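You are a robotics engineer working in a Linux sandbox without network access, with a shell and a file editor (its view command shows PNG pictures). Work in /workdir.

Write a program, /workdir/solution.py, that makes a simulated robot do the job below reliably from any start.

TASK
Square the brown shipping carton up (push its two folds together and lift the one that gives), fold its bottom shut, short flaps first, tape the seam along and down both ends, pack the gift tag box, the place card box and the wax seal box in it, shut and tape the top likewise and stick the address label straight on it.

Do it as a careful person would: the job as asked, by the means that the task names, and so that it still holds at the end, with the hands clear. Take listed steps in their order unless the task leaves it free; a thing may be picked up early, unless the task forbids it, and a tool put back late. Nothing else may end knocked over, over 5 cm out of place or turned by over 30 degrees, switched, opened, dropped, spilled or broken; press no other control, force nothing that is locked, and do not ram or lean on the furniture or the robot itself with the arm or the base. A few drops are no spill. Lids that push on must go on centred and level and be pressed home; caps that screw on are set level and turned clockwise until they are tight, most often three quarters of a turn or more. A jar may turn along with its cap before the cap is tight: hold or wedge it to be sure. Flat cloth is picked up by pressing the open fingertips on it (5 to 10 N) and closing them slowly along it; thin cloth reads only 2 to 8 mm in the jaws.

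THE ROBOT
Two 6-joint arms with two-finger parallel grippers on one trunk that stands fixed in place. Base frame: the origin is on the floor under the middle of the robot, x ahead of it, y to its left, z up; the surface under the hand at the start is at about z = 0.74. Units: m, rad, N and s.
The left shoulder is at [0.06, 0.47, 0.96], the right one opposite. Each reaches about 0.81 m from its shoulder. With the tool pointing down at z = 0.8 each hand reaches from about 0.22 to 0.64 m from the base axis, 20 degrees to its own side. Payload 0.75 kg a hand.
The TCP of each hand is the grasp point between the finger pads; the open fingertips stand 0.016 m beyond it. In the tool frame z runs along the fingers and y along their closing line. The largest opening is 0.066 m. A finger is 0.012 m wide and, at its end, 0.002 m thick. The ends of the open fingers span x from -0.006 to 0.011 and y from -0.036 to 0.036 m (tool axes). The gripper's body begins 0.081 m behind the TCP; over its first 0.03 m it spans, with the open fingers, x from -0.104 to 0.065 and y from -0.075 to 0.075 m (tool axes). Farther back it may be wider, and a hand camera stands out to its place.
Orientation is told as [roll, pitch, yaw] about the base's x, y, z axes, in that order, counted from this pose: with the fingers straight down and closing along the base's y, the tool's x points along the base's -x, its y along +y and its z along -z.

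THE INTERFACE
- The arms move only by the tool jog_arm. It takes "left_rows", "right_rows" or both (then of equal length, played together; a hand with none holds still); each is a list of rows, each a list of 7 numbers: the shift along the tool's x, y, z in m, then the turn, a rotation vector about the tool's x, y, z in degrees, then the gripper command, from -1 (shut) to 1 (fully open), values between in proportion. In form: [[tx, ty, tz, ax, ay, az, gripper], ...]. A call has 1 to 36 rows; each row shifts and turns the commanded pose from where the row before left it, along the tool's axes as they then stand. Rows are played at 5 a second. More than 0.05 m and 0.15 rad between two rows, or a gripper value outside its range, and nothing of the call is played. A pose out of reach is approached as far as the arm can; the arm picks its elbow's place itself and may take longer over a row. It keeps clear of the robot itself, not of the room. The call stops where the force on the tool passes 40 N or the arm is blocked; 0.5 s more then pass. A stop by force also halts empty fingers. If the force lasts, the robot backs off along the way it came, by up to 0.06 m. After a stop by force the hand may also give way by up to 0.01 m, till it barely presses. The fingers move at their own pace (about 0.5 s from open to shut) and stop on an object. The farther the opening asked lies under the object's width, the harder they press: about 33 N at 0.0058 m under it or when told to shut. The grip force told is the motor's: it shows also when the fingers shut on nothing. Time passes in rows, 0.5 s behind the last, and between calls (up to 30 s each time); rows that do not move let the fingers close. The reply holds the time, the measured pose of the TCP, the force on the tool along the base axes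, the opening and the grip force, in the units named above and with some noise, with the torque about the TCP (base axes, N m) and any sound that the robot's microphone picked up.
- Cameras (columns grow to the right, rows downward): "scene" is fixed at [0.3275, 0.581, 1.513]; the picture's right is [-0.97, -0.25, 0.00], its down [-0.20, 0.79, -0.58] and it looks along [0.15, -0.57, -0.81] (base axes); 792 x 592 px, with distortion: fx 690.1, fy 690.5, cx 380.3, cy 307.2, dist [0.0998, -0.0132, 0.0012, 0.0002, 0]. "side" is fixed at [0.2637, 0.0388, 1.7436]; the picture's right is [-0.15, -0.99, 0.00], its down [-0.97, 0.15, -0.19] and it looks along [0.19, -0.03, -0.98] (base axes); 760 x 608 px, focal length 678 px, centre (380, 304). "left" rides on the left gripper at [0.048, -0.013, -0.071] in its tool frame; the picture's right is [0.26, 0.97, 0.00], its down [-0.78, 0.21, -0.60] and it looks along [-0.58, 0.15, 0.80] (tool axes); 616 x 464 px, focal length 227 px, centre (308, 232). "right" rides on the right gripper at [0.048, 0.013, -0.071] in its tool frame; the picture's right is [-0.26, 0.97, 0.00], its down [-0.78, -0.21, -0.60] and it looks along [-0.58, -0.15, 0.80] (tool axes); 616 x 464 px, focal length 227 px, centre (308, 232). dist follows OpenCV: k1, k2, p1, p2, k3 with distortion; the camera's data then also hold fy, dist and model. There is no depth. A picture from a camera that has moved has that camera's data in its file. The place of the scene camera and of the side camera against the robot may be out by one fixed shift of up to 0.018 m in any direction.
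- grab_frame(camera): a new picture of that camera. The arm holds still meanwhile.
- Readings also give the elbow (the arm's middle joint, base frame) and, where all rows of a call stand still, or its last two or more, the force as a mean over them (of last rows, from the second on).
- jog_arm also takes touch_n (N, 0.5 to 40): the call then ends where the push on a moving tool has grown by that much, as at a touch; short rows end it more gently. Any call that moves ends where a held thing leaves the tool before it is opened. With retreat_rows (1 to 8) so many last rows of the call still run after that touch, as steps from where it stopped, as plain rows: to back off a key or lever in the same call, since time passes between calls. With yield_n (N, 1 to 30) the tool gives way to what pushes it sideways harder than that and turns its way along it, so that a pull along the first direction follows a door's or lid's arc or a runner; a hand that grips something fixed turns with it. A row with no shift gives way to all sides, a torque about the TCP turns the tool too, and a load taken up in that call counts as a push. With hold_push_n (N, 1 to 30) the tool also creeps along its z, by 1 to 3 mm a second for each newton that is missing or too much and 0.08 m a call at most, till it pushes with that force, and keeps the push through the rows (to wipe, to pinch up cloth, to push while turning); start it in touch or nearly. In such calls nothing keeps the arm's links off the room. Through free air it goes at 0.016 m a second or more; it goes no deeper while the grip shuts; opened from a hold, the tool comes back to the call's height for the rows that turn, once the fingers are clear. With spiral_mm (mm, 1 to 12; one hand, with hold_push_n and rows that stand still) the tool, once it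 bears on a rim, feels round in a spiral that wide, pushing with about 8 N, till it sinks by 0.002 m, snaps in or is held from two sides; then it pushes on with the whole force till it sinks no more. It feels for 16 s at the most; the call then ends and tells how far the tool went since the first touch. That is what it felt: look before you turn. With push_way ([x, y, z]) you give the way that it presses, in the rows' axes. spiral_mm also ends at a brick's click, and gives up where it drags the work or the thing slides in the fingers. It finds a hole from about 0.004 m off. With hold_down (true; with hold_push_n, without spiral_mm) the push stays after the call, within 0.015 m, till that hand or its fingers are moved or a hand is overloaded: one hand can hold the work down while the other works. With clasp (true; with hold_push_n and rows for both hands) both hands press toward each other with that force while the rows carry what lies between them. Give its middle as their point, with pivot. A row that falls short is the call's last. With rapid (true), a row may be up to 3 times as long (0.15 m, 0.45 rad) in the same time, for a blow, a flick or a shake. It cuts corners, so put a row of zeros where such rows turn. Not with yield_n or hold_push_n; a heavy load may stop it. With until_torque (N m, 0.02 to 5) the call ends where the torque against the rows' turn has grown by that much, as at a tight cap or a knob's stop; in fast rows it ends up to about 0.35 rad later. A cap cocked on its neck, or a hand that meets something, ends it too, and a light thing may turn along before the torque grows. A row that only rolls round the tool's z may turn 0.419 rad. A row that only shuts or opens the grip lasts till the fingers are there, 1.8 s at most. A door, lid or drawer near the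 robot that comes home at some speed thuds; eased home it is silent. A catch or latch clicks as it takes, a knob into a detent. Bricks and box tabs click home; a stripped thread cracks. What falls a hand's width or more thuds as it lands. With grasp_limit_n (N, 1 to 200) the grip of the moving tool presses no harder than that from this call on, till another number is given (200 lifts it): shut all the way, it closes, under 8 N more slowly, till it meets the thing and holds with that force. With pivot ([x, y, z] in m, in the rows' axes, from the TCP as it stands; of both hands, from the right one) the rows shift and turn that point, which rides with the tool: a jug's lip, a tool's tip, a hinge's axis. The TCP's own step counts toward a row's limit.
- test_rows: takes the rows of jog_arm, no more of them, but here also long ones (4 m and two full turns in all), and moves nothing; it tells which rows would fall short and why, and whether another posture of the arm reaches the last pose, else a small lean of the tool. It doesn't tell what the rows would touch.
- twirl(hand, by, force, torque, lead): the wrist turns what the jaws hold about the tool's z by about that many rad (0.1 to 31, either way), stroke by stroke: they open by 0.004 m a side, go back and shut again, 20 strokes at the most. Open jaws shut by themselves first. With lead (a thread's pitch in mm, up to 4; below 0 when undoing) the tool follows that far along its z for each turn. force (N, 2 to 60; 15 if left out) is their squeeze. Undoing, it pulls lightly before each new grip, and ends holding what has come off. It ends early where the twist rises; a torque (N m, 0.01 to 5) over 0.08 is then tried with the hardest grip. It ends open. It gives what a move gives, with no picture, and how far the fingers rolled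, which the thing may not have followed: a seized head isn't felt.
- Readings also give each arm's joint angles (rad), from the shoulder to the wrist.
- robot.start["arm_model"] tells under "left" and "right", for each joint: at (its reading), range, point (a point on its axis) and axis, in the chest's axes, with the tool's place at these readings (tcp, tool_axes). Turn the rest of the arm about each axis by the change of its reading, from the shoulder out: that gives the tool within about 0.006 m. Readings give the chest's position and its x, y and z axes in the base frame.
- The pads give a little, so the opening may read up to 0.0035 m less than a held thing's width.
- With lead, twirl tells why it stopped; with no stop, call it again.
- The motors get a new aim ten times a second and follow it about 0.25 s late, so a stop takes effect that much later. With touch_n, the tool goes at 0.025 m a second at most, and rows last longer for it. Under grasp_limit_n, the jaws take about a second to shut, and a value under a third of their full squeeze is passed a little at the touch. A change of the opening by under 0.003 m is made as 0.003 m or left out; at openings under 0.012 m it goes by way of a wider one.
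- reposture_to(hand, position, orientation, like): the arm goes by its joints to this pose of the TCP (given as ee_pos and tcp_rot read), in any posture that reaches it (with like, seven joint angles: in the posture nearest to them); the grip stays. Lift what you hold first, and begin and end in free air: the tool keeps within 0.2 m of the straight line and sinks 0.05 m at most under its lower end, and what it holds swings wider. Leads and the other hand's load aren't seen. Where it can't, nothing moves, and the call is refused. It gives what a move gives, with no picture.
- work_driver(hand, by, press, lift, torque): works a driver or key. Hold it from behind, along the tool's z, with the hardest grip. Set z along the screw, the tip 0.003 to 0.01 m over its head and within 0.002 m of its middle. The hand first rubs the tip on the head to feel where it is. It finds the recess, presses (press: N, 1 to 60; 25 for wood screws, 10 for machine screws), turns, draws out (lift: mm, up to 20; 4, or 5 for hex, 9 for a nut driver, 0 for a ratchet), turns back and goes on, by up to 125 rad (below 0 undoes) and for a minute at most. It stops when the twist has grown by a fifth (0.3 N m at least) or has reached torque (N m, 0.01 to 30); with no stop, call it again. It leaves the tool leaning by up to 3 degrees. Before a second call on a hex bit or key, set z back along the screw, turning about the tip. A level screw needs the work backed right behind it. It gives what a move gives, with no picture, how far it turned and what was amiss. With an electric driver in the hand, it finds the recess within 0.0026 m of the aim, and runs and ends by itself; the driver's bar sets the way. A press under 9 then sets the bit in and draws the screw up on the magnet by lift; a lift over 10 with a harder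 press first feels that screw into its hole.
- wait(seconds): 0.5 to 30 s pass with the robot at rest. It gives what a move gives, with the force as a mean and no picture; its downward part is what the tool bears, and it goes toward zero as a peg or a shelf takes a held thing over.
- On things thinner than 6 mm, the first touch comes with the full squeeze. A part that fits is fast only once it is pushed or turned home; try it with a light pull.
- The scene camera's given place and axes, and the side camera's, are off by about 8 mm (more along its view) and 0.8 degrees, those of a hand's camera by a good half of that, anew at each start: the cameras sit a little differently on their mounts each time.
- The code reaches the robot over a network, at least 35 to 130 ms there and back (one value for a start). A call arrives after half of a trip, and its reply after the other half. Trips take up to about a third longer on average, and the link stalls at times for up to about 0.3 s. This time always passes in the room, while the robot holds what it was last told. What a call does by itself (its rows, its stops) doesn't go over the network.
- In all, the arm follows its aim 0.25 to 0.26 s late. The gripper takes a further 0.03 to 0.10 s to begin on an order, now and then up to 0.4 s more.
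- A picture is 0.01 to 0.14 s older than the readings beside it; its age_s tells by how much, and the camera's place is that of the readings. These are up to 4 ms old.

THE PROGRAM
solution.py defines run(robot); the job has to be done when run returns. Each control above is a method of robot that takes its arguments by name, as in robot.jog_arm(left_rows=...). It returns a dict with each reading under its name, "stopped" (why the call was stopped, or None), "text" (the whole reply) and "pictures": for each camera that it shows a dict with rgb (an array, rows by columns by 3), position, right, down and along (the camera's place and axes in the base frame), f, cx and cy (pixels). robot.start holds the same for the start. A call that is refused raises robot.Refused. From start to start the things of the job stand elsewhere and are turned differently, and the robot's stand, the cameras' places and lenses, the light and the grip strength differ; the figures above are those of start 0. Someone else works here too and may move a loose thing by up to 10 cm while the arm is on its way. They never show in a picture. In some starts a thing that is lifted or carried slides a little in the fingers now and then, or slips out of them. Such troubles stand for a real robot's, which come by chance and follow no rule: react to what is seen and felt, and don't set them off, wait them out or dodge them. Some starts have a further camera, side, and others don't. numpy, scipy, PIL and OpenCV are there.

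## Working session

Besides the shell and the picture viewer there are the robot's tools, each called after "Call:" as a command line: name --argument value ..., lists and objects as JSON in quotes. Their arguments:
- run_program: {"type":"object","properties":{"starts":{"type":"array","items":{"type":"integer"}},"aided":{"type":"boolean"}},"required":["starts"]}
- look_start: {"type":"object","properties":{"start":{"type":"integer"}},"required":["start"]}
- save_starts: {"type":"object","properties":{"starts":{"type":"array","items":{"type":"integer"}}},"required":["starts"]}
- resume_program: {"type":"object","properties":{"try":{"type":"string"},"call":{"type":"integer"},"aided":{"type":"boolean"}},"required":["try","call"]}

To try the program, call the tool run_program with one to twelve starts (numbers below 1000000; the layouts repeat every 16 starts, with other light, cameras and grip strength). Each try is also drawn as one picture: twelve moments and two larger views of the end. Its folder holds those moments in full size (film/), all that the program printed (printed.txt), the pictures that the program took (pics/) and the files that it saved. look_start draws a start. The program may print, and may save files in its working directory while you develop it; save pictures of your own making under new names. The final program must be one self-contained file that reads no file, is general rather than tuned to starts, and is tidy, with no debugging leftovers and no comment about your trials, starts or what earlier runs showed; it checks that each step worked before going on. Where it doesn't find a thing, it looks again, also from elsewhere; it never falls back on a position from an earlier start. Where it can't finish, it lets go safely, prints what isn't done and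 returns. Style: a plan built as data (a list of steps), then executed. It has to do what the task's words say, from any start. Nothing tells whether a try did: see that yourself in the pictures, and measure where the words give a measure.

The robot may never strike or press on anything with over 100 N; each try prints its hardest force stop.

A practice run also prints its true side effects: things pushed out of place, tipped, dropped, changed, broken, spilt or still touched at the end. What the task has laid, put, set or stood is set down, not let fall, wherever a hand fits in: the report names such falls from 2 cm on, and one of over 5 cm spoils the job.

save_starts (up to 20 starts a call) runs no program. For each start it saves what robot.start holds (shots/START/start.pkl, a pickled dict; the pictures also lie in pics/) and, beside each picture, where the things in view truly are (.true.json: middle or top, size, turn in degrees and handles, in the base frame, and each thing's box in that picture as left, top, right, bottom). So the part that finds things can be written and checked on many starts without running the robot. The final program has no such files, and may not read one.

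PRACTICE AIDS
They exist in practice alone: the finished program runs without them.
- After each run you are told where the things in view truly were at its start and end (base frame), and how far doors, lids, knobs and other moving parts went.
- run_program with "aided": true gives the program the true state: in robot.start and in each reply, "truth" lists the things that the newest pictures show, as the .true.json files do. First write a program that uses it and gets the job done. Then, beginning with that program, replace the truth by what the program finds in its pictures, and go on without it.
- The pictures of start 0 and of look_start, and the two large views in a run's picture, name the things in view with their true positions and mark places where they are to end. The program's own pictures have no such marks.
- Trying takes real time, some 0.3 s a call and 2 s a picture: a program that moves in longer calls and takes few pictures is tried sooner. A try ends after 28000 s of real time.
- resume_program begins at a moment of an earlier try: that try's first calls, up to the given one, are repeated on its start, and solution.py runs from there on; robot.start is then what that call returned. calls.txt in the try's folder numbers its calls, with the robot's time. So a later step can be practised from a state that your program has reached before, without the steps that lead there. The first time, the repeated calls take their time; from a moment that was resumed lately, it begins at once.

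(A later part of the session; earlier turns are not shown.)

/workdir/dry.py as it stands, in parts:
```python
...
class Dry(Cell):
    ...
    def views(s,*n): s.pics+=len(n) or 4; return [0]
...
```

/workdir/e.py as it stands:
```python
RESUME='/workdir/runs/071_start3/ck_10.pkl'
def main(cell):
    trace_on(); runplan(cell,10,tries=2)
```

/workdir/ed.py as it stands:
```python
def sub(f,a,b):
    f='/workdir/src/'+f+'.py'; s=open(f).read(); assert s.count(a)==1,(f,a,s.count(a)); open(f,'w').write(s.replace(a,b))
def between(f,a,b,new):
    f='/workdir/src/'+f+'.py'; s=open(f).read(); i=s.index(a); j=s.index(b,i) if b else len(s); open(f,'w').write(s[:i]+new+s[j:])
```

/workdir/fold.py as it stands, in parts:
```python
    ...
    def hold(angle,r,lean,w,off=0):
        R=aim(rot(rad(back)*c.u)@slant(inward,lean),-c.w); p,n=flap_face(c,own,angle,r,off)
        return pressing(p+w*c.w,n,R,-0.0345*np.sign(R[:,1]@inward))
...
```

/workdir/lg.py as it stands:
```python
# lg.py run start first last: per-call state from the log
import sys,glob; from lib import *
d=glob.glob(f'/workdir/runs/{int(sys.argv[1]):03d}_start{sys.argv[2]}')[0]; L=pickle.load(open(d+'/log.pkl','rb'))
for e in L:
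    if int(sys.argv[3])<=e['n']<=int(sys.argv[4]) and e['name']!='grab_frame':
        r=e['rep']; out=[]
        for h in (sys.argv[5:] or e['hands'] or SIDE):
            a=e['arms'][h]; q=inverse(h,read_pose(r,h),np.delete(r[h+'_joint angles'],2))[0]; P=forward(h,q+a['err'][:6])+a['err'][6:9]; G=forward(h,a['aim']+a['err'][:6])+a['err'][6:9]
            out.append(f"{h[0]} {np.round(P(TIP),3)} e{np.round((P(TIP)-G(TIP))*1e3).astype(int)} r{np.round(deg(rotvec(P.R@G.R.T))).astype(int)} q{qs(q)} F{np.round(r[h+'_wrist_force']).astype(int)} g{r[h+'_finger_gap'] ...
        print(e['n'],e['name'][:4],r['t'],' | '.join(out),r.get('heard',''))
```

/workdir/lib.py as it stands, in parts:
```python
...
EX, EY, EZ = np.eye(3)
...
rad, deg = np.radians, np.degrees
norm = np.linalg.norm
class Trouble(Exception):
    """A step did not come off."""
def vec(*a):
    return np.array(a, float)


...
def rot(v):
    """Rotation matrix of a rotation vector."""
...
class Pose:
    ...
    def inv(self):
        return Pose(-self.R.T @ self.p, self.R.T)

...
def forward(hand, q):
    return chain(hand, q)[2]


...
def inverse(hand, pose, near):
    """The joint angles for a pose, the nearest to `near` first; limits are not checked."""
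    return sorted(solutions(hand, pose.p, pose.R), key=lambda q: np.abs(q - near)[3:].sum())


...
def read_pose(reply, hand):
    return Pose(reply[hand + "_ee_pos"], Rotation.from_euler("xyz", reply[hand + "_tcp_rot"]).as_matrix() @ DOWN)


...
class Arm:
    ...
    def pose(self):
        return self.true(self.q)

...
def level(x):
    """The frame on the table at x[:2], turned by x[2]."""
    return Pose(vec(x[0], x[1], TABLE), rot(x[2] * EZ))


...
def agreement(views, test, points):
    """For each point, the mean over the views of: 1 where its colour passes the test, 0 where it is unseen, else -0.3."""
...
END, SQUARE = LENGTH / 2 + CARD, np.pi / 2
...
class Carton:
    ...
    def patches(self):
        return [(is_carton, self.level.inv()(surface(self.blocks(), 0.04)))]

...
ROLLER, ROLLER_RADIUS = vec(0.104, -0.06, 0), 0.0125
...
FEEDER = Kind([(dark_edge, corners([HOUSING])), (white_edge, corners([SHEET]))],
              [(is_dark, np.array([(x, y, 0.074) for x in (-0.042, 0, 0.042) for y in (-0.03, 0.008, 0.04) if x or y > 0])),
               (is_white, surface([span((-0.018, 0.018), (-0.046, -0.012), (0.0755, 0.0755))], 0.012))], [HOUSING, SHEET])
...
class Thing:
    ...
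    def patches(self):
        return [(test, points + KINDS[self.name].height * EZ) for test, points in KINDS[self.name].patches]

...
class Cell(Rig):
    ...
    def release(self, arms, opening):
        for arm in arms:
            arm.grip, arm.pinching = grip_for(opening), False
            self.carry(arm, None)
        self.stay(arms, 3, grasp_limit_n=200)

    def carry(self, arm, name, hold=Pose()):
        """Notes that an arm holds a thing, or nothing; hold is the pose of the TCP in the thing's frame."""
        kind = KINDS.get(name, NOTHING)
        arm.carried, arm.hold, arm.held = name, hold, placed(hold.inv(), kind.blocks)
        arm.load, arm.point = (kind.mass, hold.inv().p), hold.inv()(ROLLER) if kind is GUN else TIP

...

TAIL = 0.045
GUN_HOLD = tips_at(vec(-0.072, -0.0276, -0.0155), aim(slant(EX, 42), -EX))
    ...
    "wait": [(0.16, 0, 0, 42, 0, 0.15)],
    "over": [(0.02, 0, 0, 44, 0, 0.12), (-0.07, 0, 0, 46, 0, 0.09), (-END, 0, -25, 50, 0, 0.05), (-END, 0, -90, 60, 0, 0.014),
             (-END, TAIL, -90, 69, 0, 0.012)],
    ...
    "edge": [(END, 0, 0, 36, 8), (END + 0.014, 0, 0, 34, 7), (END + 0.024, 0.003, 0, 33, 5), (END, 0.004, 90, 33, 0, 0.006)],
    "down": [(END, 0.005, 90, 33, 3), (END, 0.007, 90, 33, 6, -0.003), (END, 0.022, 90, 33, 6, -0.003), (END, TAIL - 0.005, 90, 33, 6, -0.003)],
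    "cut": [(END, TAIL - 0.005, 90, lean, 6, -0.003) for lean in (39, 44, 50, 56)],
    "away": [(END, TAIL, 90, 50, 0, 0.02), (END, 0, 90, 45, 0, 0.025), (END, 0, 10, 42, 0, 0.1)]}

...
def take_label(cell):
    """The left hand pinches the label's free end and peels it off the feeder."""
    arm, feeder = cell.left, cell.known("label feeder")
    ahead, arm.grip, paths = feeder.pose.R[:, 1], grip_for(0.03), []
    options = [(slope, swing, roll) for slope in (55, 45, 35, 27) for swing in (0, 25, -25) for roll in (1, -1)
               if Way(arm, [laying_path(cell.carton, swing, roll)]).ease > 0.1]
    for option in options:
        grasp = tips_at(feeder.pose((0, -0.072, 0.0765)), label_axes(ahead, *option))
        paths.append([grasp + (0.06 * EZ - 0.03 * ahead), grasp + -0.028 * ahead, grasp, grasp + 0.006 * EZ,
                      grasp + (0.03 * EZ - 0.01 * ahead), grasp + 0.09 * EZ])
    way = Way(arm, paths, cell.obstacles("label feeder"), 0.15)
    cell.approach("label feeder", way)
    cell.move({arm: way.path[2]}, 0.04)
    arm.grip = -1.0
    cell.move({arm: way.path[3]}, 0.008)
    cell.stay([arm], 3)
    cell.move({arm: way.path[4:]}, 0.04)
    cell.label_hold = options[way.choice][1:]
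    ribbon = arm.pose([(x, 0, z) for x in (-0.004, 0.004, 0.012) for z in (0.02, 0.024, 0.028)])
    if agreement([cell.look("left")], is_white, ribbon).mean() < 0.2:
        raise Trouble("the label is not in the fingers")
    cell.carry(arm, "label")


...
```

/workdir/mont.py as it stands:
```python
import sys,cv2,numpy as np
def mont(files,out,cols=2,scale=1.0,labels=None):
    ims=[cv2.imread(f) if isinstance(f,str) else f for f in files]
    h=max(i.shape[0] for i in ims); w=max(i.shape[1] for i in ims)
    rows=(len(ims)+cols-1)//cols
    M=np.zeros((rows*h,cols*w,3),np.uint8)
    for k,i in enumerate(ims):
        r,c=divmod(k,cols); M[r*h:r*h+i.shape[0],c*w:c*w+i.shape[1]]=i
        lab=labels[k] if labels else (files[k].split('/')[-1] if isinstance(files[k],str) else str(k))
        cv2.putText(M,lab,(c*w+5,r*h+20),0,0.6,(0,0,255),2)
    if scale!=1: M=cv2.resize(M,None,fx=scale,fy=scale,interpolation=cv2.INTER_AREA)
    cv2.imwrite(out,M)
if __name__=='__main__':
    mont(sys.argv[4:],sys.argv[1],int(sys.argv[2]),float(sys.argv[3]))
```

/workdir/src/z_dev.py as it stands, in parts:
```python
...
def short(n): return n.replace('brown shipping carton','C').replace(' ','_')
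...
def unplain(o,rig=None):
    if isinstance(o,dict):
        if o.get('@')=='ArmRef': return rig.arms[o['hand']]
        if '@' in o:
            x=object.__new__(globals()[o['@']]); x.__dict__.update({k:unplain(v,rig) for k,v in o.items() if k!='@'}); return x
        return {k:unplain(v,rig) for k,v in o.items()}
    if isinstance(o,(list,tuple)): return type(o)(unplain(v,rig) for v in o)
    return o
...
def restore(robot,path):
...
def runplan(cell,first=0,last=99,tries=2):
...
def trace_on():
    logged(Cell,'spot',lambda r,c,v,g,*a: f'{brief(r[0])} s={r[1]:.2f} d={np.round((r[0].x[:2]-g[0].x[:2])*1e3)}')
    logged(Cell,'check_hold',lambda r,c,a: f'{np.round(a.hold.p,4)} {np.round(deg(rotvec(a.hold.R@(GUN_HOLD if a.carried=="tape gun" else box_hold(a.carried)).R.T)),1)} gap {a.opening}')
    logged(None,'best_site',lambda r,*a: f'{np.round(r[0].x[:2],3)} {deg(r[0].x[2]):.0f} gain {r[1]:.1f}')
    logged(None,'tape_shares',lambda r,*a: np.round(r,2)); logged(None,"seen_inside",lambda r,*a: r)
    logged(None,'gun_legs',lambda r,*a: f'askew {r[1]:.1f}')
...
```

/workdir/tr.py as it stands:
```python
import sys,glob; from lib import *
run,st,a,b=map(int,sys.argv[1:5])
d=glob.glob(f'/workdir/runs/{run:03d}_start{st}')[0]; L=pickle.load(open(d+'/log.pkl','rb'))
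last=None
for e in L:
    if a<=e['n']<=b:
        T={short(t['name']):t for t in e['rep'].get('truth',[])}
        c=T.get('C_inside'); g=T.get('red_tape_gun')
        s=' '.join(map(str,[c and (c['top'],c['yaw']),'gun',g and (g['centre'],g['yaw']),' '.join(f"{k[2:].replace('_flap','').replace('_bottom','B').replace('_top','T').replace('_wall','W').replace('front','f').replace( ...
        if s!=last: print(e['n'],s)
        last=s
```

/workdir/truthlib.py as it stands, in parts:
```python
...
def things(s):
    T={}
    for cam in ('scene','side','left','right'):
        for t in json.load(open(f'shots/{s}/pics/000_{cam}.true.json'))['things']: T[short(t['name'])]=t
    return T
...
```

View /workdir/runs/072_start3/film.png

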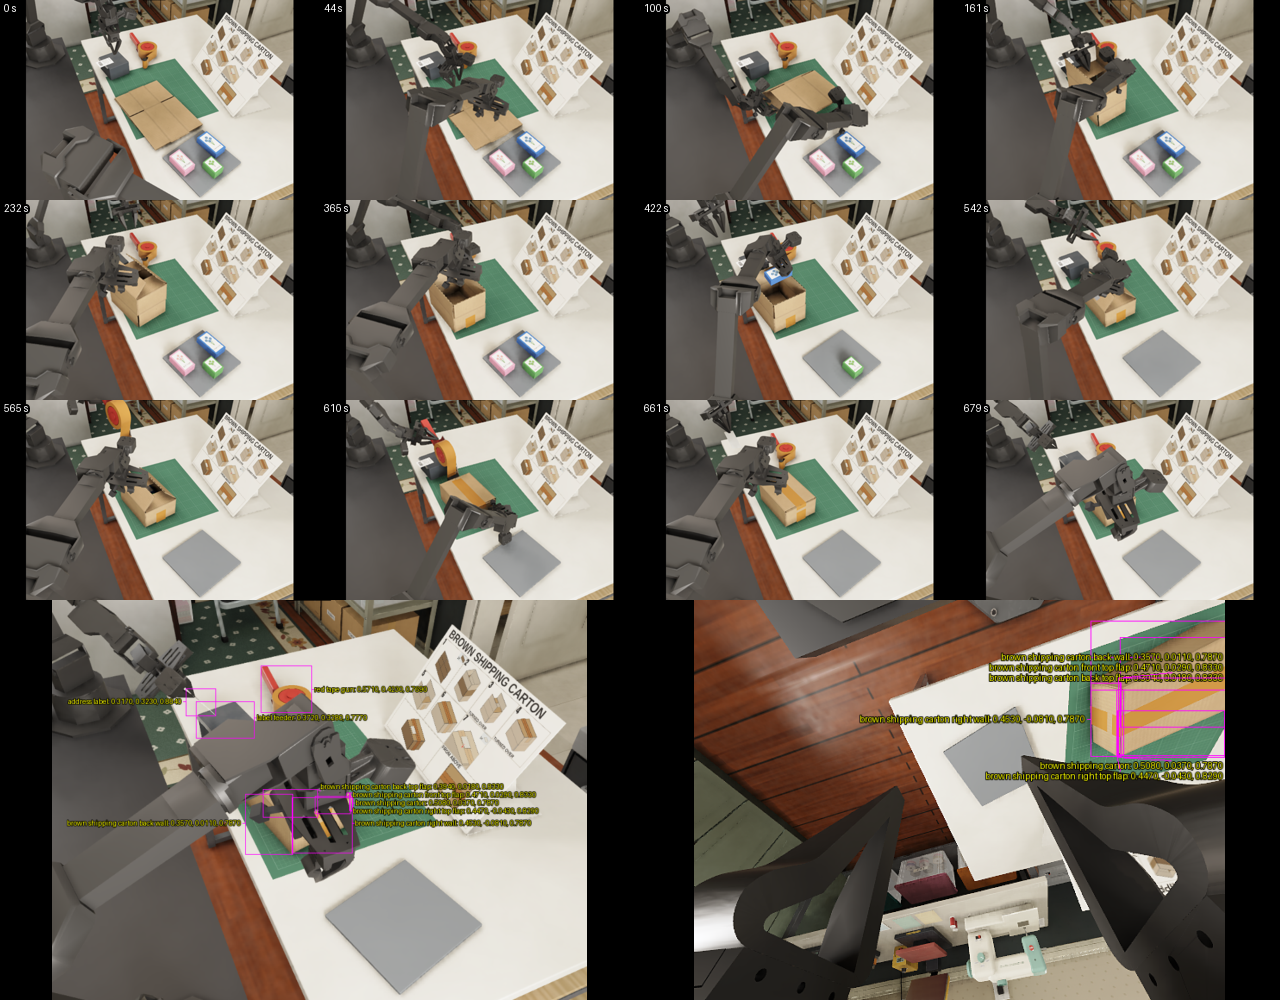

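```bash
cd /workdir; D=runs/072_start3/im; ls $D | tail -n 30 | tr '\n' ' '; python3 mont.py v/m.png 2 1 $D/447_left.png $D/448_right.png $D/460_left.png $D/454_left.png; python3 lg.py 72 3 412 433 left; python3 tr.py 72 3 400 448
```

```text
404_scene.png 405_side.png 406_left.png 407_right.png 409_scene.png 410_side.png 411_left.png 412_right.png 445_scene.png 446_side.png 447_left.png 448_right.png 452_scene.png 453_side.png 454_left.png 455_right.png 460_left.png 462_scene.png 463_side.png 464_left.png 465_right.png 467_scene.png 468_side.png 469_left.png 470_right.png 474_scene.png 475_side.png 476_left.png 477_right.png 482_left.png 413 jog_ 580.5 l [ 0.458 -0.004  1.042] e[-3  3 -4] r[ 1  0 -1] q[ 60  26  74 -52  45 -64] F[-6 12 -7] g21.8 
414 jog_ 581.3 l [ 0.462 -0.008  1.047] e[ 1 -1  0] r[0 0 0] q[ 60  27  73 -52  45 -64] F[-5 13 -5] g21.8 
415 jog_ 583.3 l [ 0.465 -0.057  0.965] e[0 1 0] r[0 0 0] q[ 64  47  48 -47  60 -82] F[-8 18 -5] g21.8 
416 jog_ 589.4 l [0.449 0.057 1.009] e[ 3  0 -3] r[0 0 0] q[ 59  19  91 -59  44 -57] F[  5 -10   2] g21.8 rip, rip
417 jog_ 592.2 l [0.448 0.058 1.009] e[ 3  0 -2] r[0 0 0] q[ 59  19  91 -59  44 -57] F[ 5 -9  2] g21.8 
418 jog_ 595.8 l [0.415 0.231 0.981] e[ 3  2 -4] r[1 0 0] q[  45   -7  137 -118   28   10] F[ 4 -7 -2] g21.8 rip, rip, rip
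419 jog_ 596.9 l [0.415 0.231 0.981] e[ 3  2 -4] r[1 0 0] q[  45   -7  137 -118   28   10] F[ 4 -6 -2] g21.8 
420 jog_ 599.5 l [0.415 0.232 0.981] e[ 3  2 -4] r[1 0 0] q[  45   -7  137 -118   28   10] F[ 4 -5 -2] g21.8 
421 repo 600.6 l [0.415 0.232 0.981] e[ 3  3 -4] r[1 0 0] q[  45   -7  137 -118   28   10] F[ 4 -5 -1] g21.8 
422 jog_ 603.5 l [0.415 0.232 0.981] e[ 2  3 -4] r[1 0 0] q[  45   -7  137 -118   28   10] F[ 4 -4 -1] g21.8 rip
423 jog_ 604.5 l [0.415 0.232 0.981] e[ 2  3 -4] r[1 0 0] q[  45   -7  137 -118   28   10] F[ 2 -4 -2] g21.8 
424 jog_ 605.3 l [0.415 0.232 0.981] e[ 2  3 -4] r[1 0 0] q[  45   -7  137 -118   28   10] F[ 3 -4 -1] g21.8 
425 jog_ 606.3 l [0.414 0.232 0.981] e[ 2  3 -4] r[1 0 0] q[  45   -7  138 -118   28   10] F[ 3 -5 -1] g21.8 
426 jog_ 609.7 l [0.401 0.291 0.951] e[ 3  0 -2] r[ 2 -1  0] q[  35   -8  152 -156   37   48] F[-3  2  0] g21.8 
427 jog_ 612.3 l [0.4   0.278 0.916] e[ 1 -3 -2] r[ 2 -1 -1] q[  39    1  152 -155   46   50] F[2 6 3] g22.6 rip, rip, snap, rip
428 jog_ 613.5 l [0.404 0.264 0.929] e[ 0 -5 -1] r[ 1  0 -1] q[  41   -2  148 -147   37   38] F[  0   4 -15] g22.6 
429 jog_ 614.5 l [0.408 0.252 0.939] e[ 0 -5 -1] r[ 1  0 -1] q[  42   -3  143 -135   31   24] F[ -1   3 -12] g22.6 snap
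430 jog_ 615.8 l [0.411 0.259 0.947] e[ 1 -5  2] r[0 0 0] q[  43   -6  140 -109   27   -4] F[  1  -2 -11] g22.6 
431 jog_ 617.8 l [0.394 0.27  1.086] e[ 3 -3  2] r[0 0 0] q[ 43 -26 135 -81  24 -35] F[ 2  0 -9] g22.6 
432 jog_ 619.0 l [0.394 0.27  1.087] e[ 3 -3  2] r[0 0 0] q[ 43 -26 135 -81  24 -35] F[ 1  0 -9] g22.6 
433 jog_ 620.5 l [0.478 0.266 1.095] e[ 3  0 -1] r[1 0 0] q[ 30 -13 123 -92   9 -16] F[-6  3 -4] g22.6 
400 None gun ([0.384, 0.246, 1.125], -73.0) bT=42 bW=89 fB=90 fT=43 lB=90 lT=88 rT=88 rW=91 
401 None gun ([0.383, 0.246, 1.124], -73.0) bT=42 bW=89 fB=90 fT=43 lB=90 lT=88 rT=88 rW=91 
407 None gun ([0.383, 0.246, 1.124], -73.0) bT=42 bW=89 fB=90 fT=43 lB=90 lT=88 rB=90 rT=88 rW=91 
408 None gun ([0.383, 0.246, 1.124], -73.0) bT=90 bW=89 fB=90 fT=90 lB=90 lT=90 rB=90 rT=90 rW=91 
410 None gun ([0.383, 0.246, 1.124], -73.0) bT=90 bW=89 fT=90 lT=90 lW=91 rB=90 rT=90 rW=91 
412 None gun ([0.383, 0.246, 1.124], -73.0) bT=90 bW=89 fT=90 lT=90 lW=91 rT=90 rW=91 
413 None gun ([0.446, -0.06, 1.024], -83.0) bT=90 bW=89 fT=90 lT=90 lW=91 rT=90 rW=91 
414 None gun ([0.451, -0.063, 1.029], -82.0) bT=90 bW=89 fT=90 lT=90 lW=91 rT=90 rW=91 
415 None gun ([0.452, -0.106, 0.936], -81.0) bT=90 bW=89 fT=90 lT=90 lW=91 rT=90 rW=91 
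416 None gun ([0.438, 0.001, 0.989], -80.0) bT=90 bW=89 fT=90 lT=90 lW=91 rT=90 rW=91 rip, rip
417 None gun ([0.438, 0.002, 0.989], -80.0) bT=90 bW=89 fT=90 lT=90 lW=91 rT=90 rW=91 
418 None gun ([0.405, 0.17, 0.971], -78.0) bT=90 bW=89 fT=90 lT=90 lW=91 rT=90 rW=91 rip, rip, rip
419 None gun ([0.405, 0.171, 0.971], -78.0) bT=90 bW=89 fT=90 lT=90 lW=91 rT=90 rW=91 
422 None gun ([0.405, 0.171, 0.971], -78.0) bT=90 bW=89 fT=90 lT=90 lW=91 rT=90 rW=91 rip
423 None gun ([0.405, 0.171, 0.971], -78.0) bT=90 bW=89 fT=90 lT=90 lW=91 rT=90 rW=91 
426 None gun ([0.392, 0.229, 0.943], -77.0) bT=90 bW=89 fT=90 lT=90 lW=91 rT=90 rW=91 
427 None gun ([0.389, 0.216, 0.903], -79.0) bT=90 bW=89 fT=90 lT=90 lW=91 rT=90 rW=91 rip, rip, snap, rip
428 None gun ([0.393, 0.204, 0.912], -80.0) bT=90 bW=89 fT=90 lT=90 lW=91 rT=90 rW=91 
429 None gun ([0.397, 0.194, 0.919], -80.0) bT=90 bW=89 fT=90 lT=90 lW=91 rT=90 rW=91 snap
430 None gun ([0.4, 0.203, 0.923], -81.0) bT=90 bW=89 fT=90 lT=90 lW=91 rT=90 rW=91 
431 None gun ([0.386, 0.211, 1.068], -74.0) bT=90 bW=89 fT=90 lT=90 lW=91 rT=90 rW=91 
433 None gun ([0.469, 0.204, 1.086], -78.0) bT=90 bW=89 fT=90 lT=90 lW=91 rT=90 rW=91 
434 None gun ([0.423, 0.153, 1.084], -96.0) bT=90 bW=89 fT=90 lT=90 lW=91 rT=90 rW=91 
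435 None gun ([0.527, 0.422, 0.926], -95.0) bT=90 bW=89 fT=90 lT=90 lW=91 rT=90 rW=91 
436 None gun ([0.576, 0.424, 0.806], -96.0) bT=90 bW=89 fT=90 lT=90 lW=91 rT=90 rW=91 
437 None gun ([0.573, 0.422, 0.803], -96.0) bT=90 bW=89 fT=90 lT=90 lW=91 rT=90 rW=91 
438 None gun ([0.571, 0.423, 0.769], -95.0) bT=90 bW=89 fT=90 lT=90 lW=91 rT=90 rW=91 
444 None gun None bT=90 bW=89 fT=90 lT=90 lW=91 rT=90 rW=91 
```

View /workdir/v/m.png

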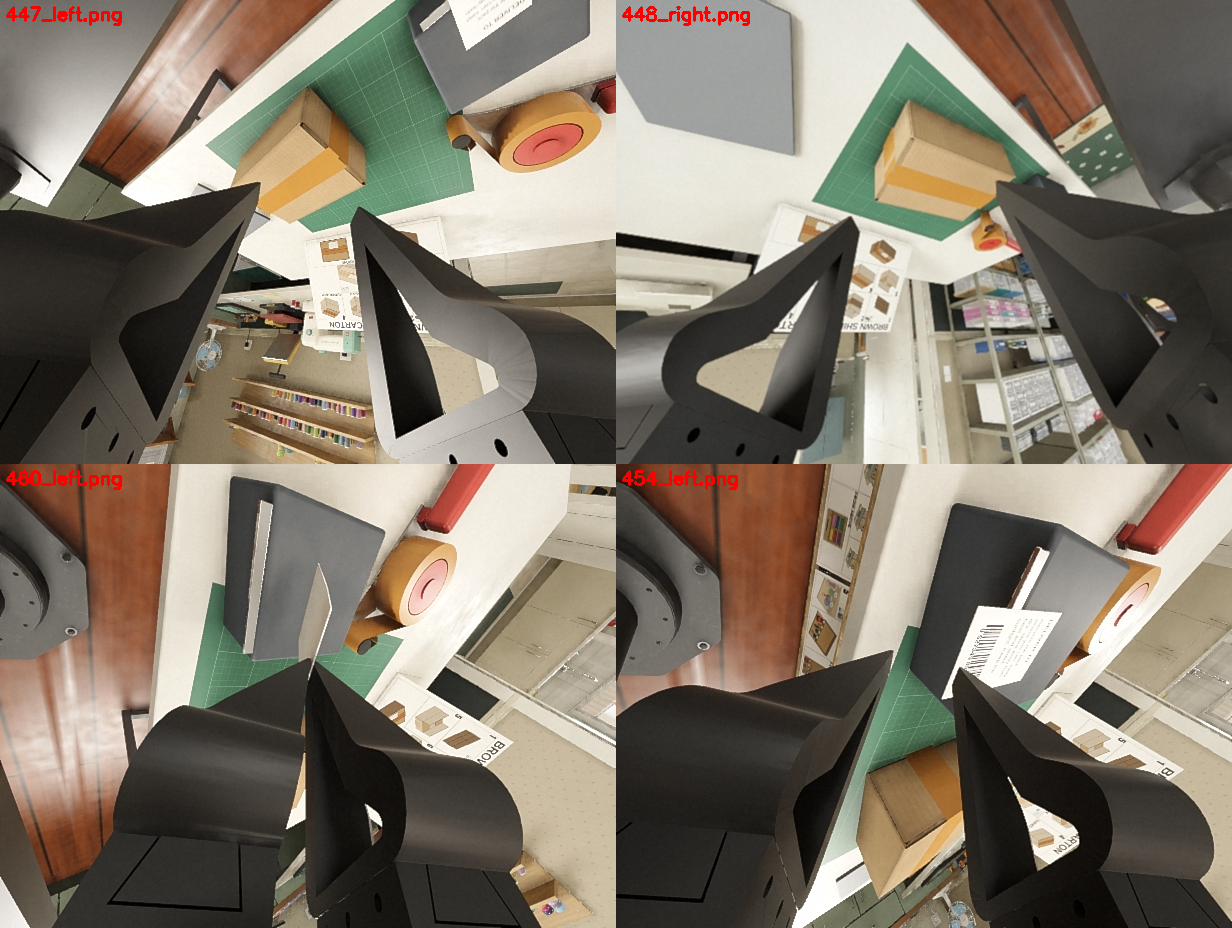

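```bash
cd /workdir; cat > gn.py <<'E'
# gn.py run start a b: true roller place against the true carton
import sys,glob; from lib import *
run,st,a,b=map(int,sys.argv[1:5])
d=glob.glob(f'/workdir/runs/{run:03d}_start{st}')[0]; L=pickle.load(open(d+'/log.pkl','rb')); C=None
for e in L:
    T={short(t['name']):t for t in e['rep'].get('truth',[])}
    C=T.get('C',C); g=T.get('red_tape_gun')
    if a<=e['n']<=b and g and e['name']=='jog_arm' and 'left' in e['hands']:
        c=restore(None,(run,e['n'],st)) if 0 else None
        S=e['state']; hold=unplain(S['arms']['left']['hold']); K=unplain(S['rig']['things'])['carton']; r=e['rep']; A=e['arms']['left']
        q=inverse('left',read_pose(r,'left'),np.delete(r['left_joint angles'],2))[0]; P=(forward('left',q+A['err'][:6])+A['err'][6:9])@hold.inv()
        R=rot(rad(C['yaw'])*EZ); u,w=R[:,0],R[:,1]; off=vec(*C['centre'])*(1,1,0); mid=min((off+k*0.077*w for k in (1,-1)),key=lambda m:norm(m[:2]-K.x[:2]))+K.top[2]*EZ
        an=lambda v: deg(np.arctan2(v[2],-v@u)); h=vec(*g['handles'][0])-g['centre']; dl=an(h)-an(P.R@vec(-0.0934,-0.0173,0))
        roller=vec(*g['centre'])+P.R@rot(-rad(dl)*EZ)@vec(0.1375,-0.0505,0)
        print(e['n'],'lean',round(an(-P.R[:,0])),'+',round(dl,1),'roller read',np.round(K.level.R.T@(P(ROLLER)-K.top)*1e3).astype(int),'true',np.round(R.T@(roller-mid)*1e3).astype(int),'axis',np.round(deg(R.T@P.R[:,2]))[::2],'C',C['centre'][:2],C['yaw'],r.get('heard',''))
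E
python3 gn.py 71 3 183 197; python3 gn.py 71 15 201 204;  python3 gn.py 72 3 414 430
```

```text
183 lean 50 + 0.6 roller read [138  -2  56] true [135   0  60] axis [-1.  0.] C [0.321, 0.02] -75.0 
184 lean 68 + 0.9 roller read [134   0 -45] true [131   1 -40] axis [-5. -1.] C [0.321, 0.02] -75.0 
185 lean 57 + -1.5 roller read [51 -1  9] true [56 -2 15] axis [-1.  0.] C [0.321, 0.02] -74.0 rip, rip, rip
187 lean 40 + -1.0 roller read [-83   2   9] true [-80  11  14] axis [-1.  0.] C [0.313, 0.017] -73.0 rip, rip, rip
193 lean 34 + 1.2 roller read [-128    0   -9] true [-130   10   -9] axis [-1.  0.] C [0.313, 0.017] -73.0 
194 lean 36 + 3.9 roller read [-119   -2  -46] true [-128    3  -51] axis [4. 1.] C [0.311, 0.019] -76.0 rip
195 lean 40 + 3.5 roller read [-117   -2  -45] true [-126    3  -49] axis [ 2. -0.] C [0.311, 0.02] -76.0 
196 lean 44 + 3.4 roller read [-117   -2  -44] true [-125    4  -48] axis [ 2. -0.] C [0.311, 0.02] -76.0 
197 lean 50 + 3.5 roller read [-118    0  -43] true [-128    4  -46] axis [ 2. -1.] C [0.312, 0.02] -76.0 snap
201 lean 50 + 2.1 roller read [135   1  57] true [132  -1  61] axis [-2.  0.] C [0.327, 0.029] -80.0 
202 lean 68 + 2.0 roller read [134   0 -44] true [133  -2 -39] axis [-4. -1.] C [0.327, 0.029] -80.0 
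203 lean 57 + 0.2 roller read [50  2  9] true [53 -1 15] axis [-0.  0.] C [0.327, 0.029] -80.0 rip, rip, rip
414 lean 50 + -0.9 roller read [135   2  56] true [134   3  57] axis [-2. -0.] C [0.508, 0.032] -80.0 
415 lean 68 + -1.0 roller read [132   1 -45] true [133   1 -45] axis [-3. -1.] C [0.508, 0.032] -80.0 
416 lean 57 + -4.7 roller read [52  3 10] true [64  3 15] axis [1. 0.] C [0.508, 0.033] -80.0 rip, rip
418 lean 41 + -4.4 roller read [-83   3   7] true [-73   2  14] axis [ 2. -0.] C [0.508, 0.033] -80.0 rip, rip, rip
426 lean 35 + -1.1 roller read [-130    4   -9] true [-127    2  -10] axis [ 3. -1.] C [0.508, 0.033] -80.0 
427 lean 35 + 3.2 roller read [-118   -1  -46] true [-127   -3  -56] axis [ 2. -0.] C [0.509, 0.032] -79.0 rip, rip, snap, rip
428 lean 40 + 3.8 roller read [-115   -2  -43] true [-127   -2  -54] axis [ 0. -1.] C [0.509, 0.032] -79.0 
429 lean 45 + 3.6 roller read [-114   -1  -42] true [-125   -1  -52] axis [-1. -1.] C [0.509, 0.033] -79.0 snap
430 lean 51 + 4.1 roller read [-136    1  -43] true [-145    1  -53] axis [2. 1.] C [0.508, 0.037] -79.0 
```

```bash
cd /workdir; python3 - <<'E'
from ed import *
between('l_tape','    "over": [','    "along"','''    "over": [(0.02, 0, 0, 44, 0, 0.12), (-0.07, 0, 0, 46, 0, 0.09), (-END, 0, -25, 51, 0, 0.05), (-END, 0, -90, 63, 0, 0.014),
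             (-END, TAIL, -90, 73, 0, 0.01)],
    "start": [(-END, TAIL, -90, 74, 0), (-END, TAIL, -90, 74, 7, -0.006), (-END, 0.022, -90, 71, 7, -0.006), (-END, 0, -90, 64, 6, -0.005),
              (-END, 0, -60, 61, 6, -0.003), (-END, 0, -30, 58, 7, -0.001), (-END, 0, 0, 57, 8), (-0.08, 0, 0, 57, 9), (-0.05, 0, 0, 57, 9)],
''')
sub('l_tape','TAIL = 0.045','TAIL = 0.043')
sub('l_tape','(END, 0.022, 90, 33, 6, -0.003), (END, TAIL - 0.005, 90, 33, 6, -0.003)]','(END, 0.02, 90, 33, 6, -0.003), (END, TAIL - 0.01, 90, 33, 6, -0.003)]')
sub('l_tape','[(END, TAIL - 0.005, 90, lean,','[(END, TAIL - 0.01, 90, lean,')
sub('l_tape','[(END, TAIL, 90, 50, 0, 0.02),','[(END, TAIL - 0.005, 90, 50, 0, 0.02),')
between('m_label','    ribbon = ','    cell.carry(arm, "label")','''    if agreement(cell.views(*cell.fixed, "left"), is_dark, cell.things["label feeder"].pose(FEEDER.patches[1][1])).mean() < 0.05:
        cell.release([arm], 0.03)
        raise Trouble("the label has not come off the feeder")
''')
E
./mk e.py; OMP_NUM_THREADS=1 python3 dry.py 2>&1 | sed 's/+hop//g; s/[0-9]*:[a-z_]*([-0-9.,]*)\(+slide\)\?  *|//g' | cut -c1-500
```

```text
#0 t=587 p=175 cpu=31          16:stick_labe(0.42,-0.00,-90) 
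#1 t=617 p=191 cpu=38     7:tape_seam(0.47,0.05,-80) q3r=38[ approach:1903] |   12:pack q3r=41[ approach:1645] | 13:fold_short(0.46,0.08,-95)+slide q3r=41[ approach:1334] |   16:stick_labe(0.46,0.02,-85) 
#2 t=578 p=175 cpu=33    7:tape_seam(0.43,0.05,-80) obst=4[l18/label move:1590] |    14:fold_long_(0.41,-0.02,-90) obst=3[l11/label move:1760] | 15:tape_seam(0.41,-0.02,-90) obst=4[l18/label move:1590] | 16:stick_labe(0.41,-0.02,-90) 
#3 t=578 p=175 cpu=23         15:tape_seam(0.42,0.01,-85) -askew=-15[ gl:1902] | 16:stick_labe(0.42,0.01,-85) 
#4 t=595 p=175 cpu=39          16:stick_labe(0.42,-0.00,-90) 
#5 t=581 p=175 cpu=30         15:tape_seam(0.43,0.01,-85) -askew=-15[ gl:1902] | 16:stick_labe(0.43,0.01,-85) 
#6 t=587 p=175 cpu=34         15:tape_seam(0.43,0.01,-90) 
#7 t=591 p=175 cpu=24          16:stick_labe(0.43,0.01,-85) 
#8 t=591 p=175 cpu=30        15:tape_seam(0.43,-0.00,-90) 
#9 t=576 p=175 cpu=34 2:lift_fold(0.52,0.01,-85)+slide obst=-2[r7/gift  move:1422] |       14:fold_long_(0.42,-0.02,-100)+slide obst=1[l11/label move:1782] | 15:tape_seam(0.42,-0.02,-100) arms=-5[l10/r12 glide:1914] -askew=-18[ gl:1899] | 16:stick_labe(0.42,-0.02,-100) 
#10 t=592 p=175 cpu=28 2:lift_fold body=3[ move:1422] |         16:stick_labe(0.43,-0.00,-90) 
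#11 t=593 p=183 cpu=30         15:tape_seam(0.43,0.01,-85) -askew=-15[ gl:1902] | 16:stick_labe(0.43,0.01,-85) 
#12 t=589 p=175 cpu=33         15:tape_seam(0.43,0.01,-85) 
#13 t=575 p=167 cpu=37 2:lift_fold obst=-1[r7/place move:1422] |        16:stick_labe(0.42,-0.00,-90) 
#14 t=594 p=175 cpu=37        15:tape_seam(0.41,-0.02,-95) arms=-1[l10/r12 glide:1914] | 16:stick_labe(0.41,-0.02,-95) 
#15 t=587 p=175 cpu=36 2:lift_fold obst=-7[r3/wax s move:1422] |         16:stick_labe(0.42,-0.02,-90) 
```

```bash
cd /workdir; cat > e.py <<'E'
def main(cell):
    trace_on(); runplan(cell,tries=2)
E
./mk e.py; rm -rf bak/src_073; cp -r src bak/src_073
```

```text
(no output)
```

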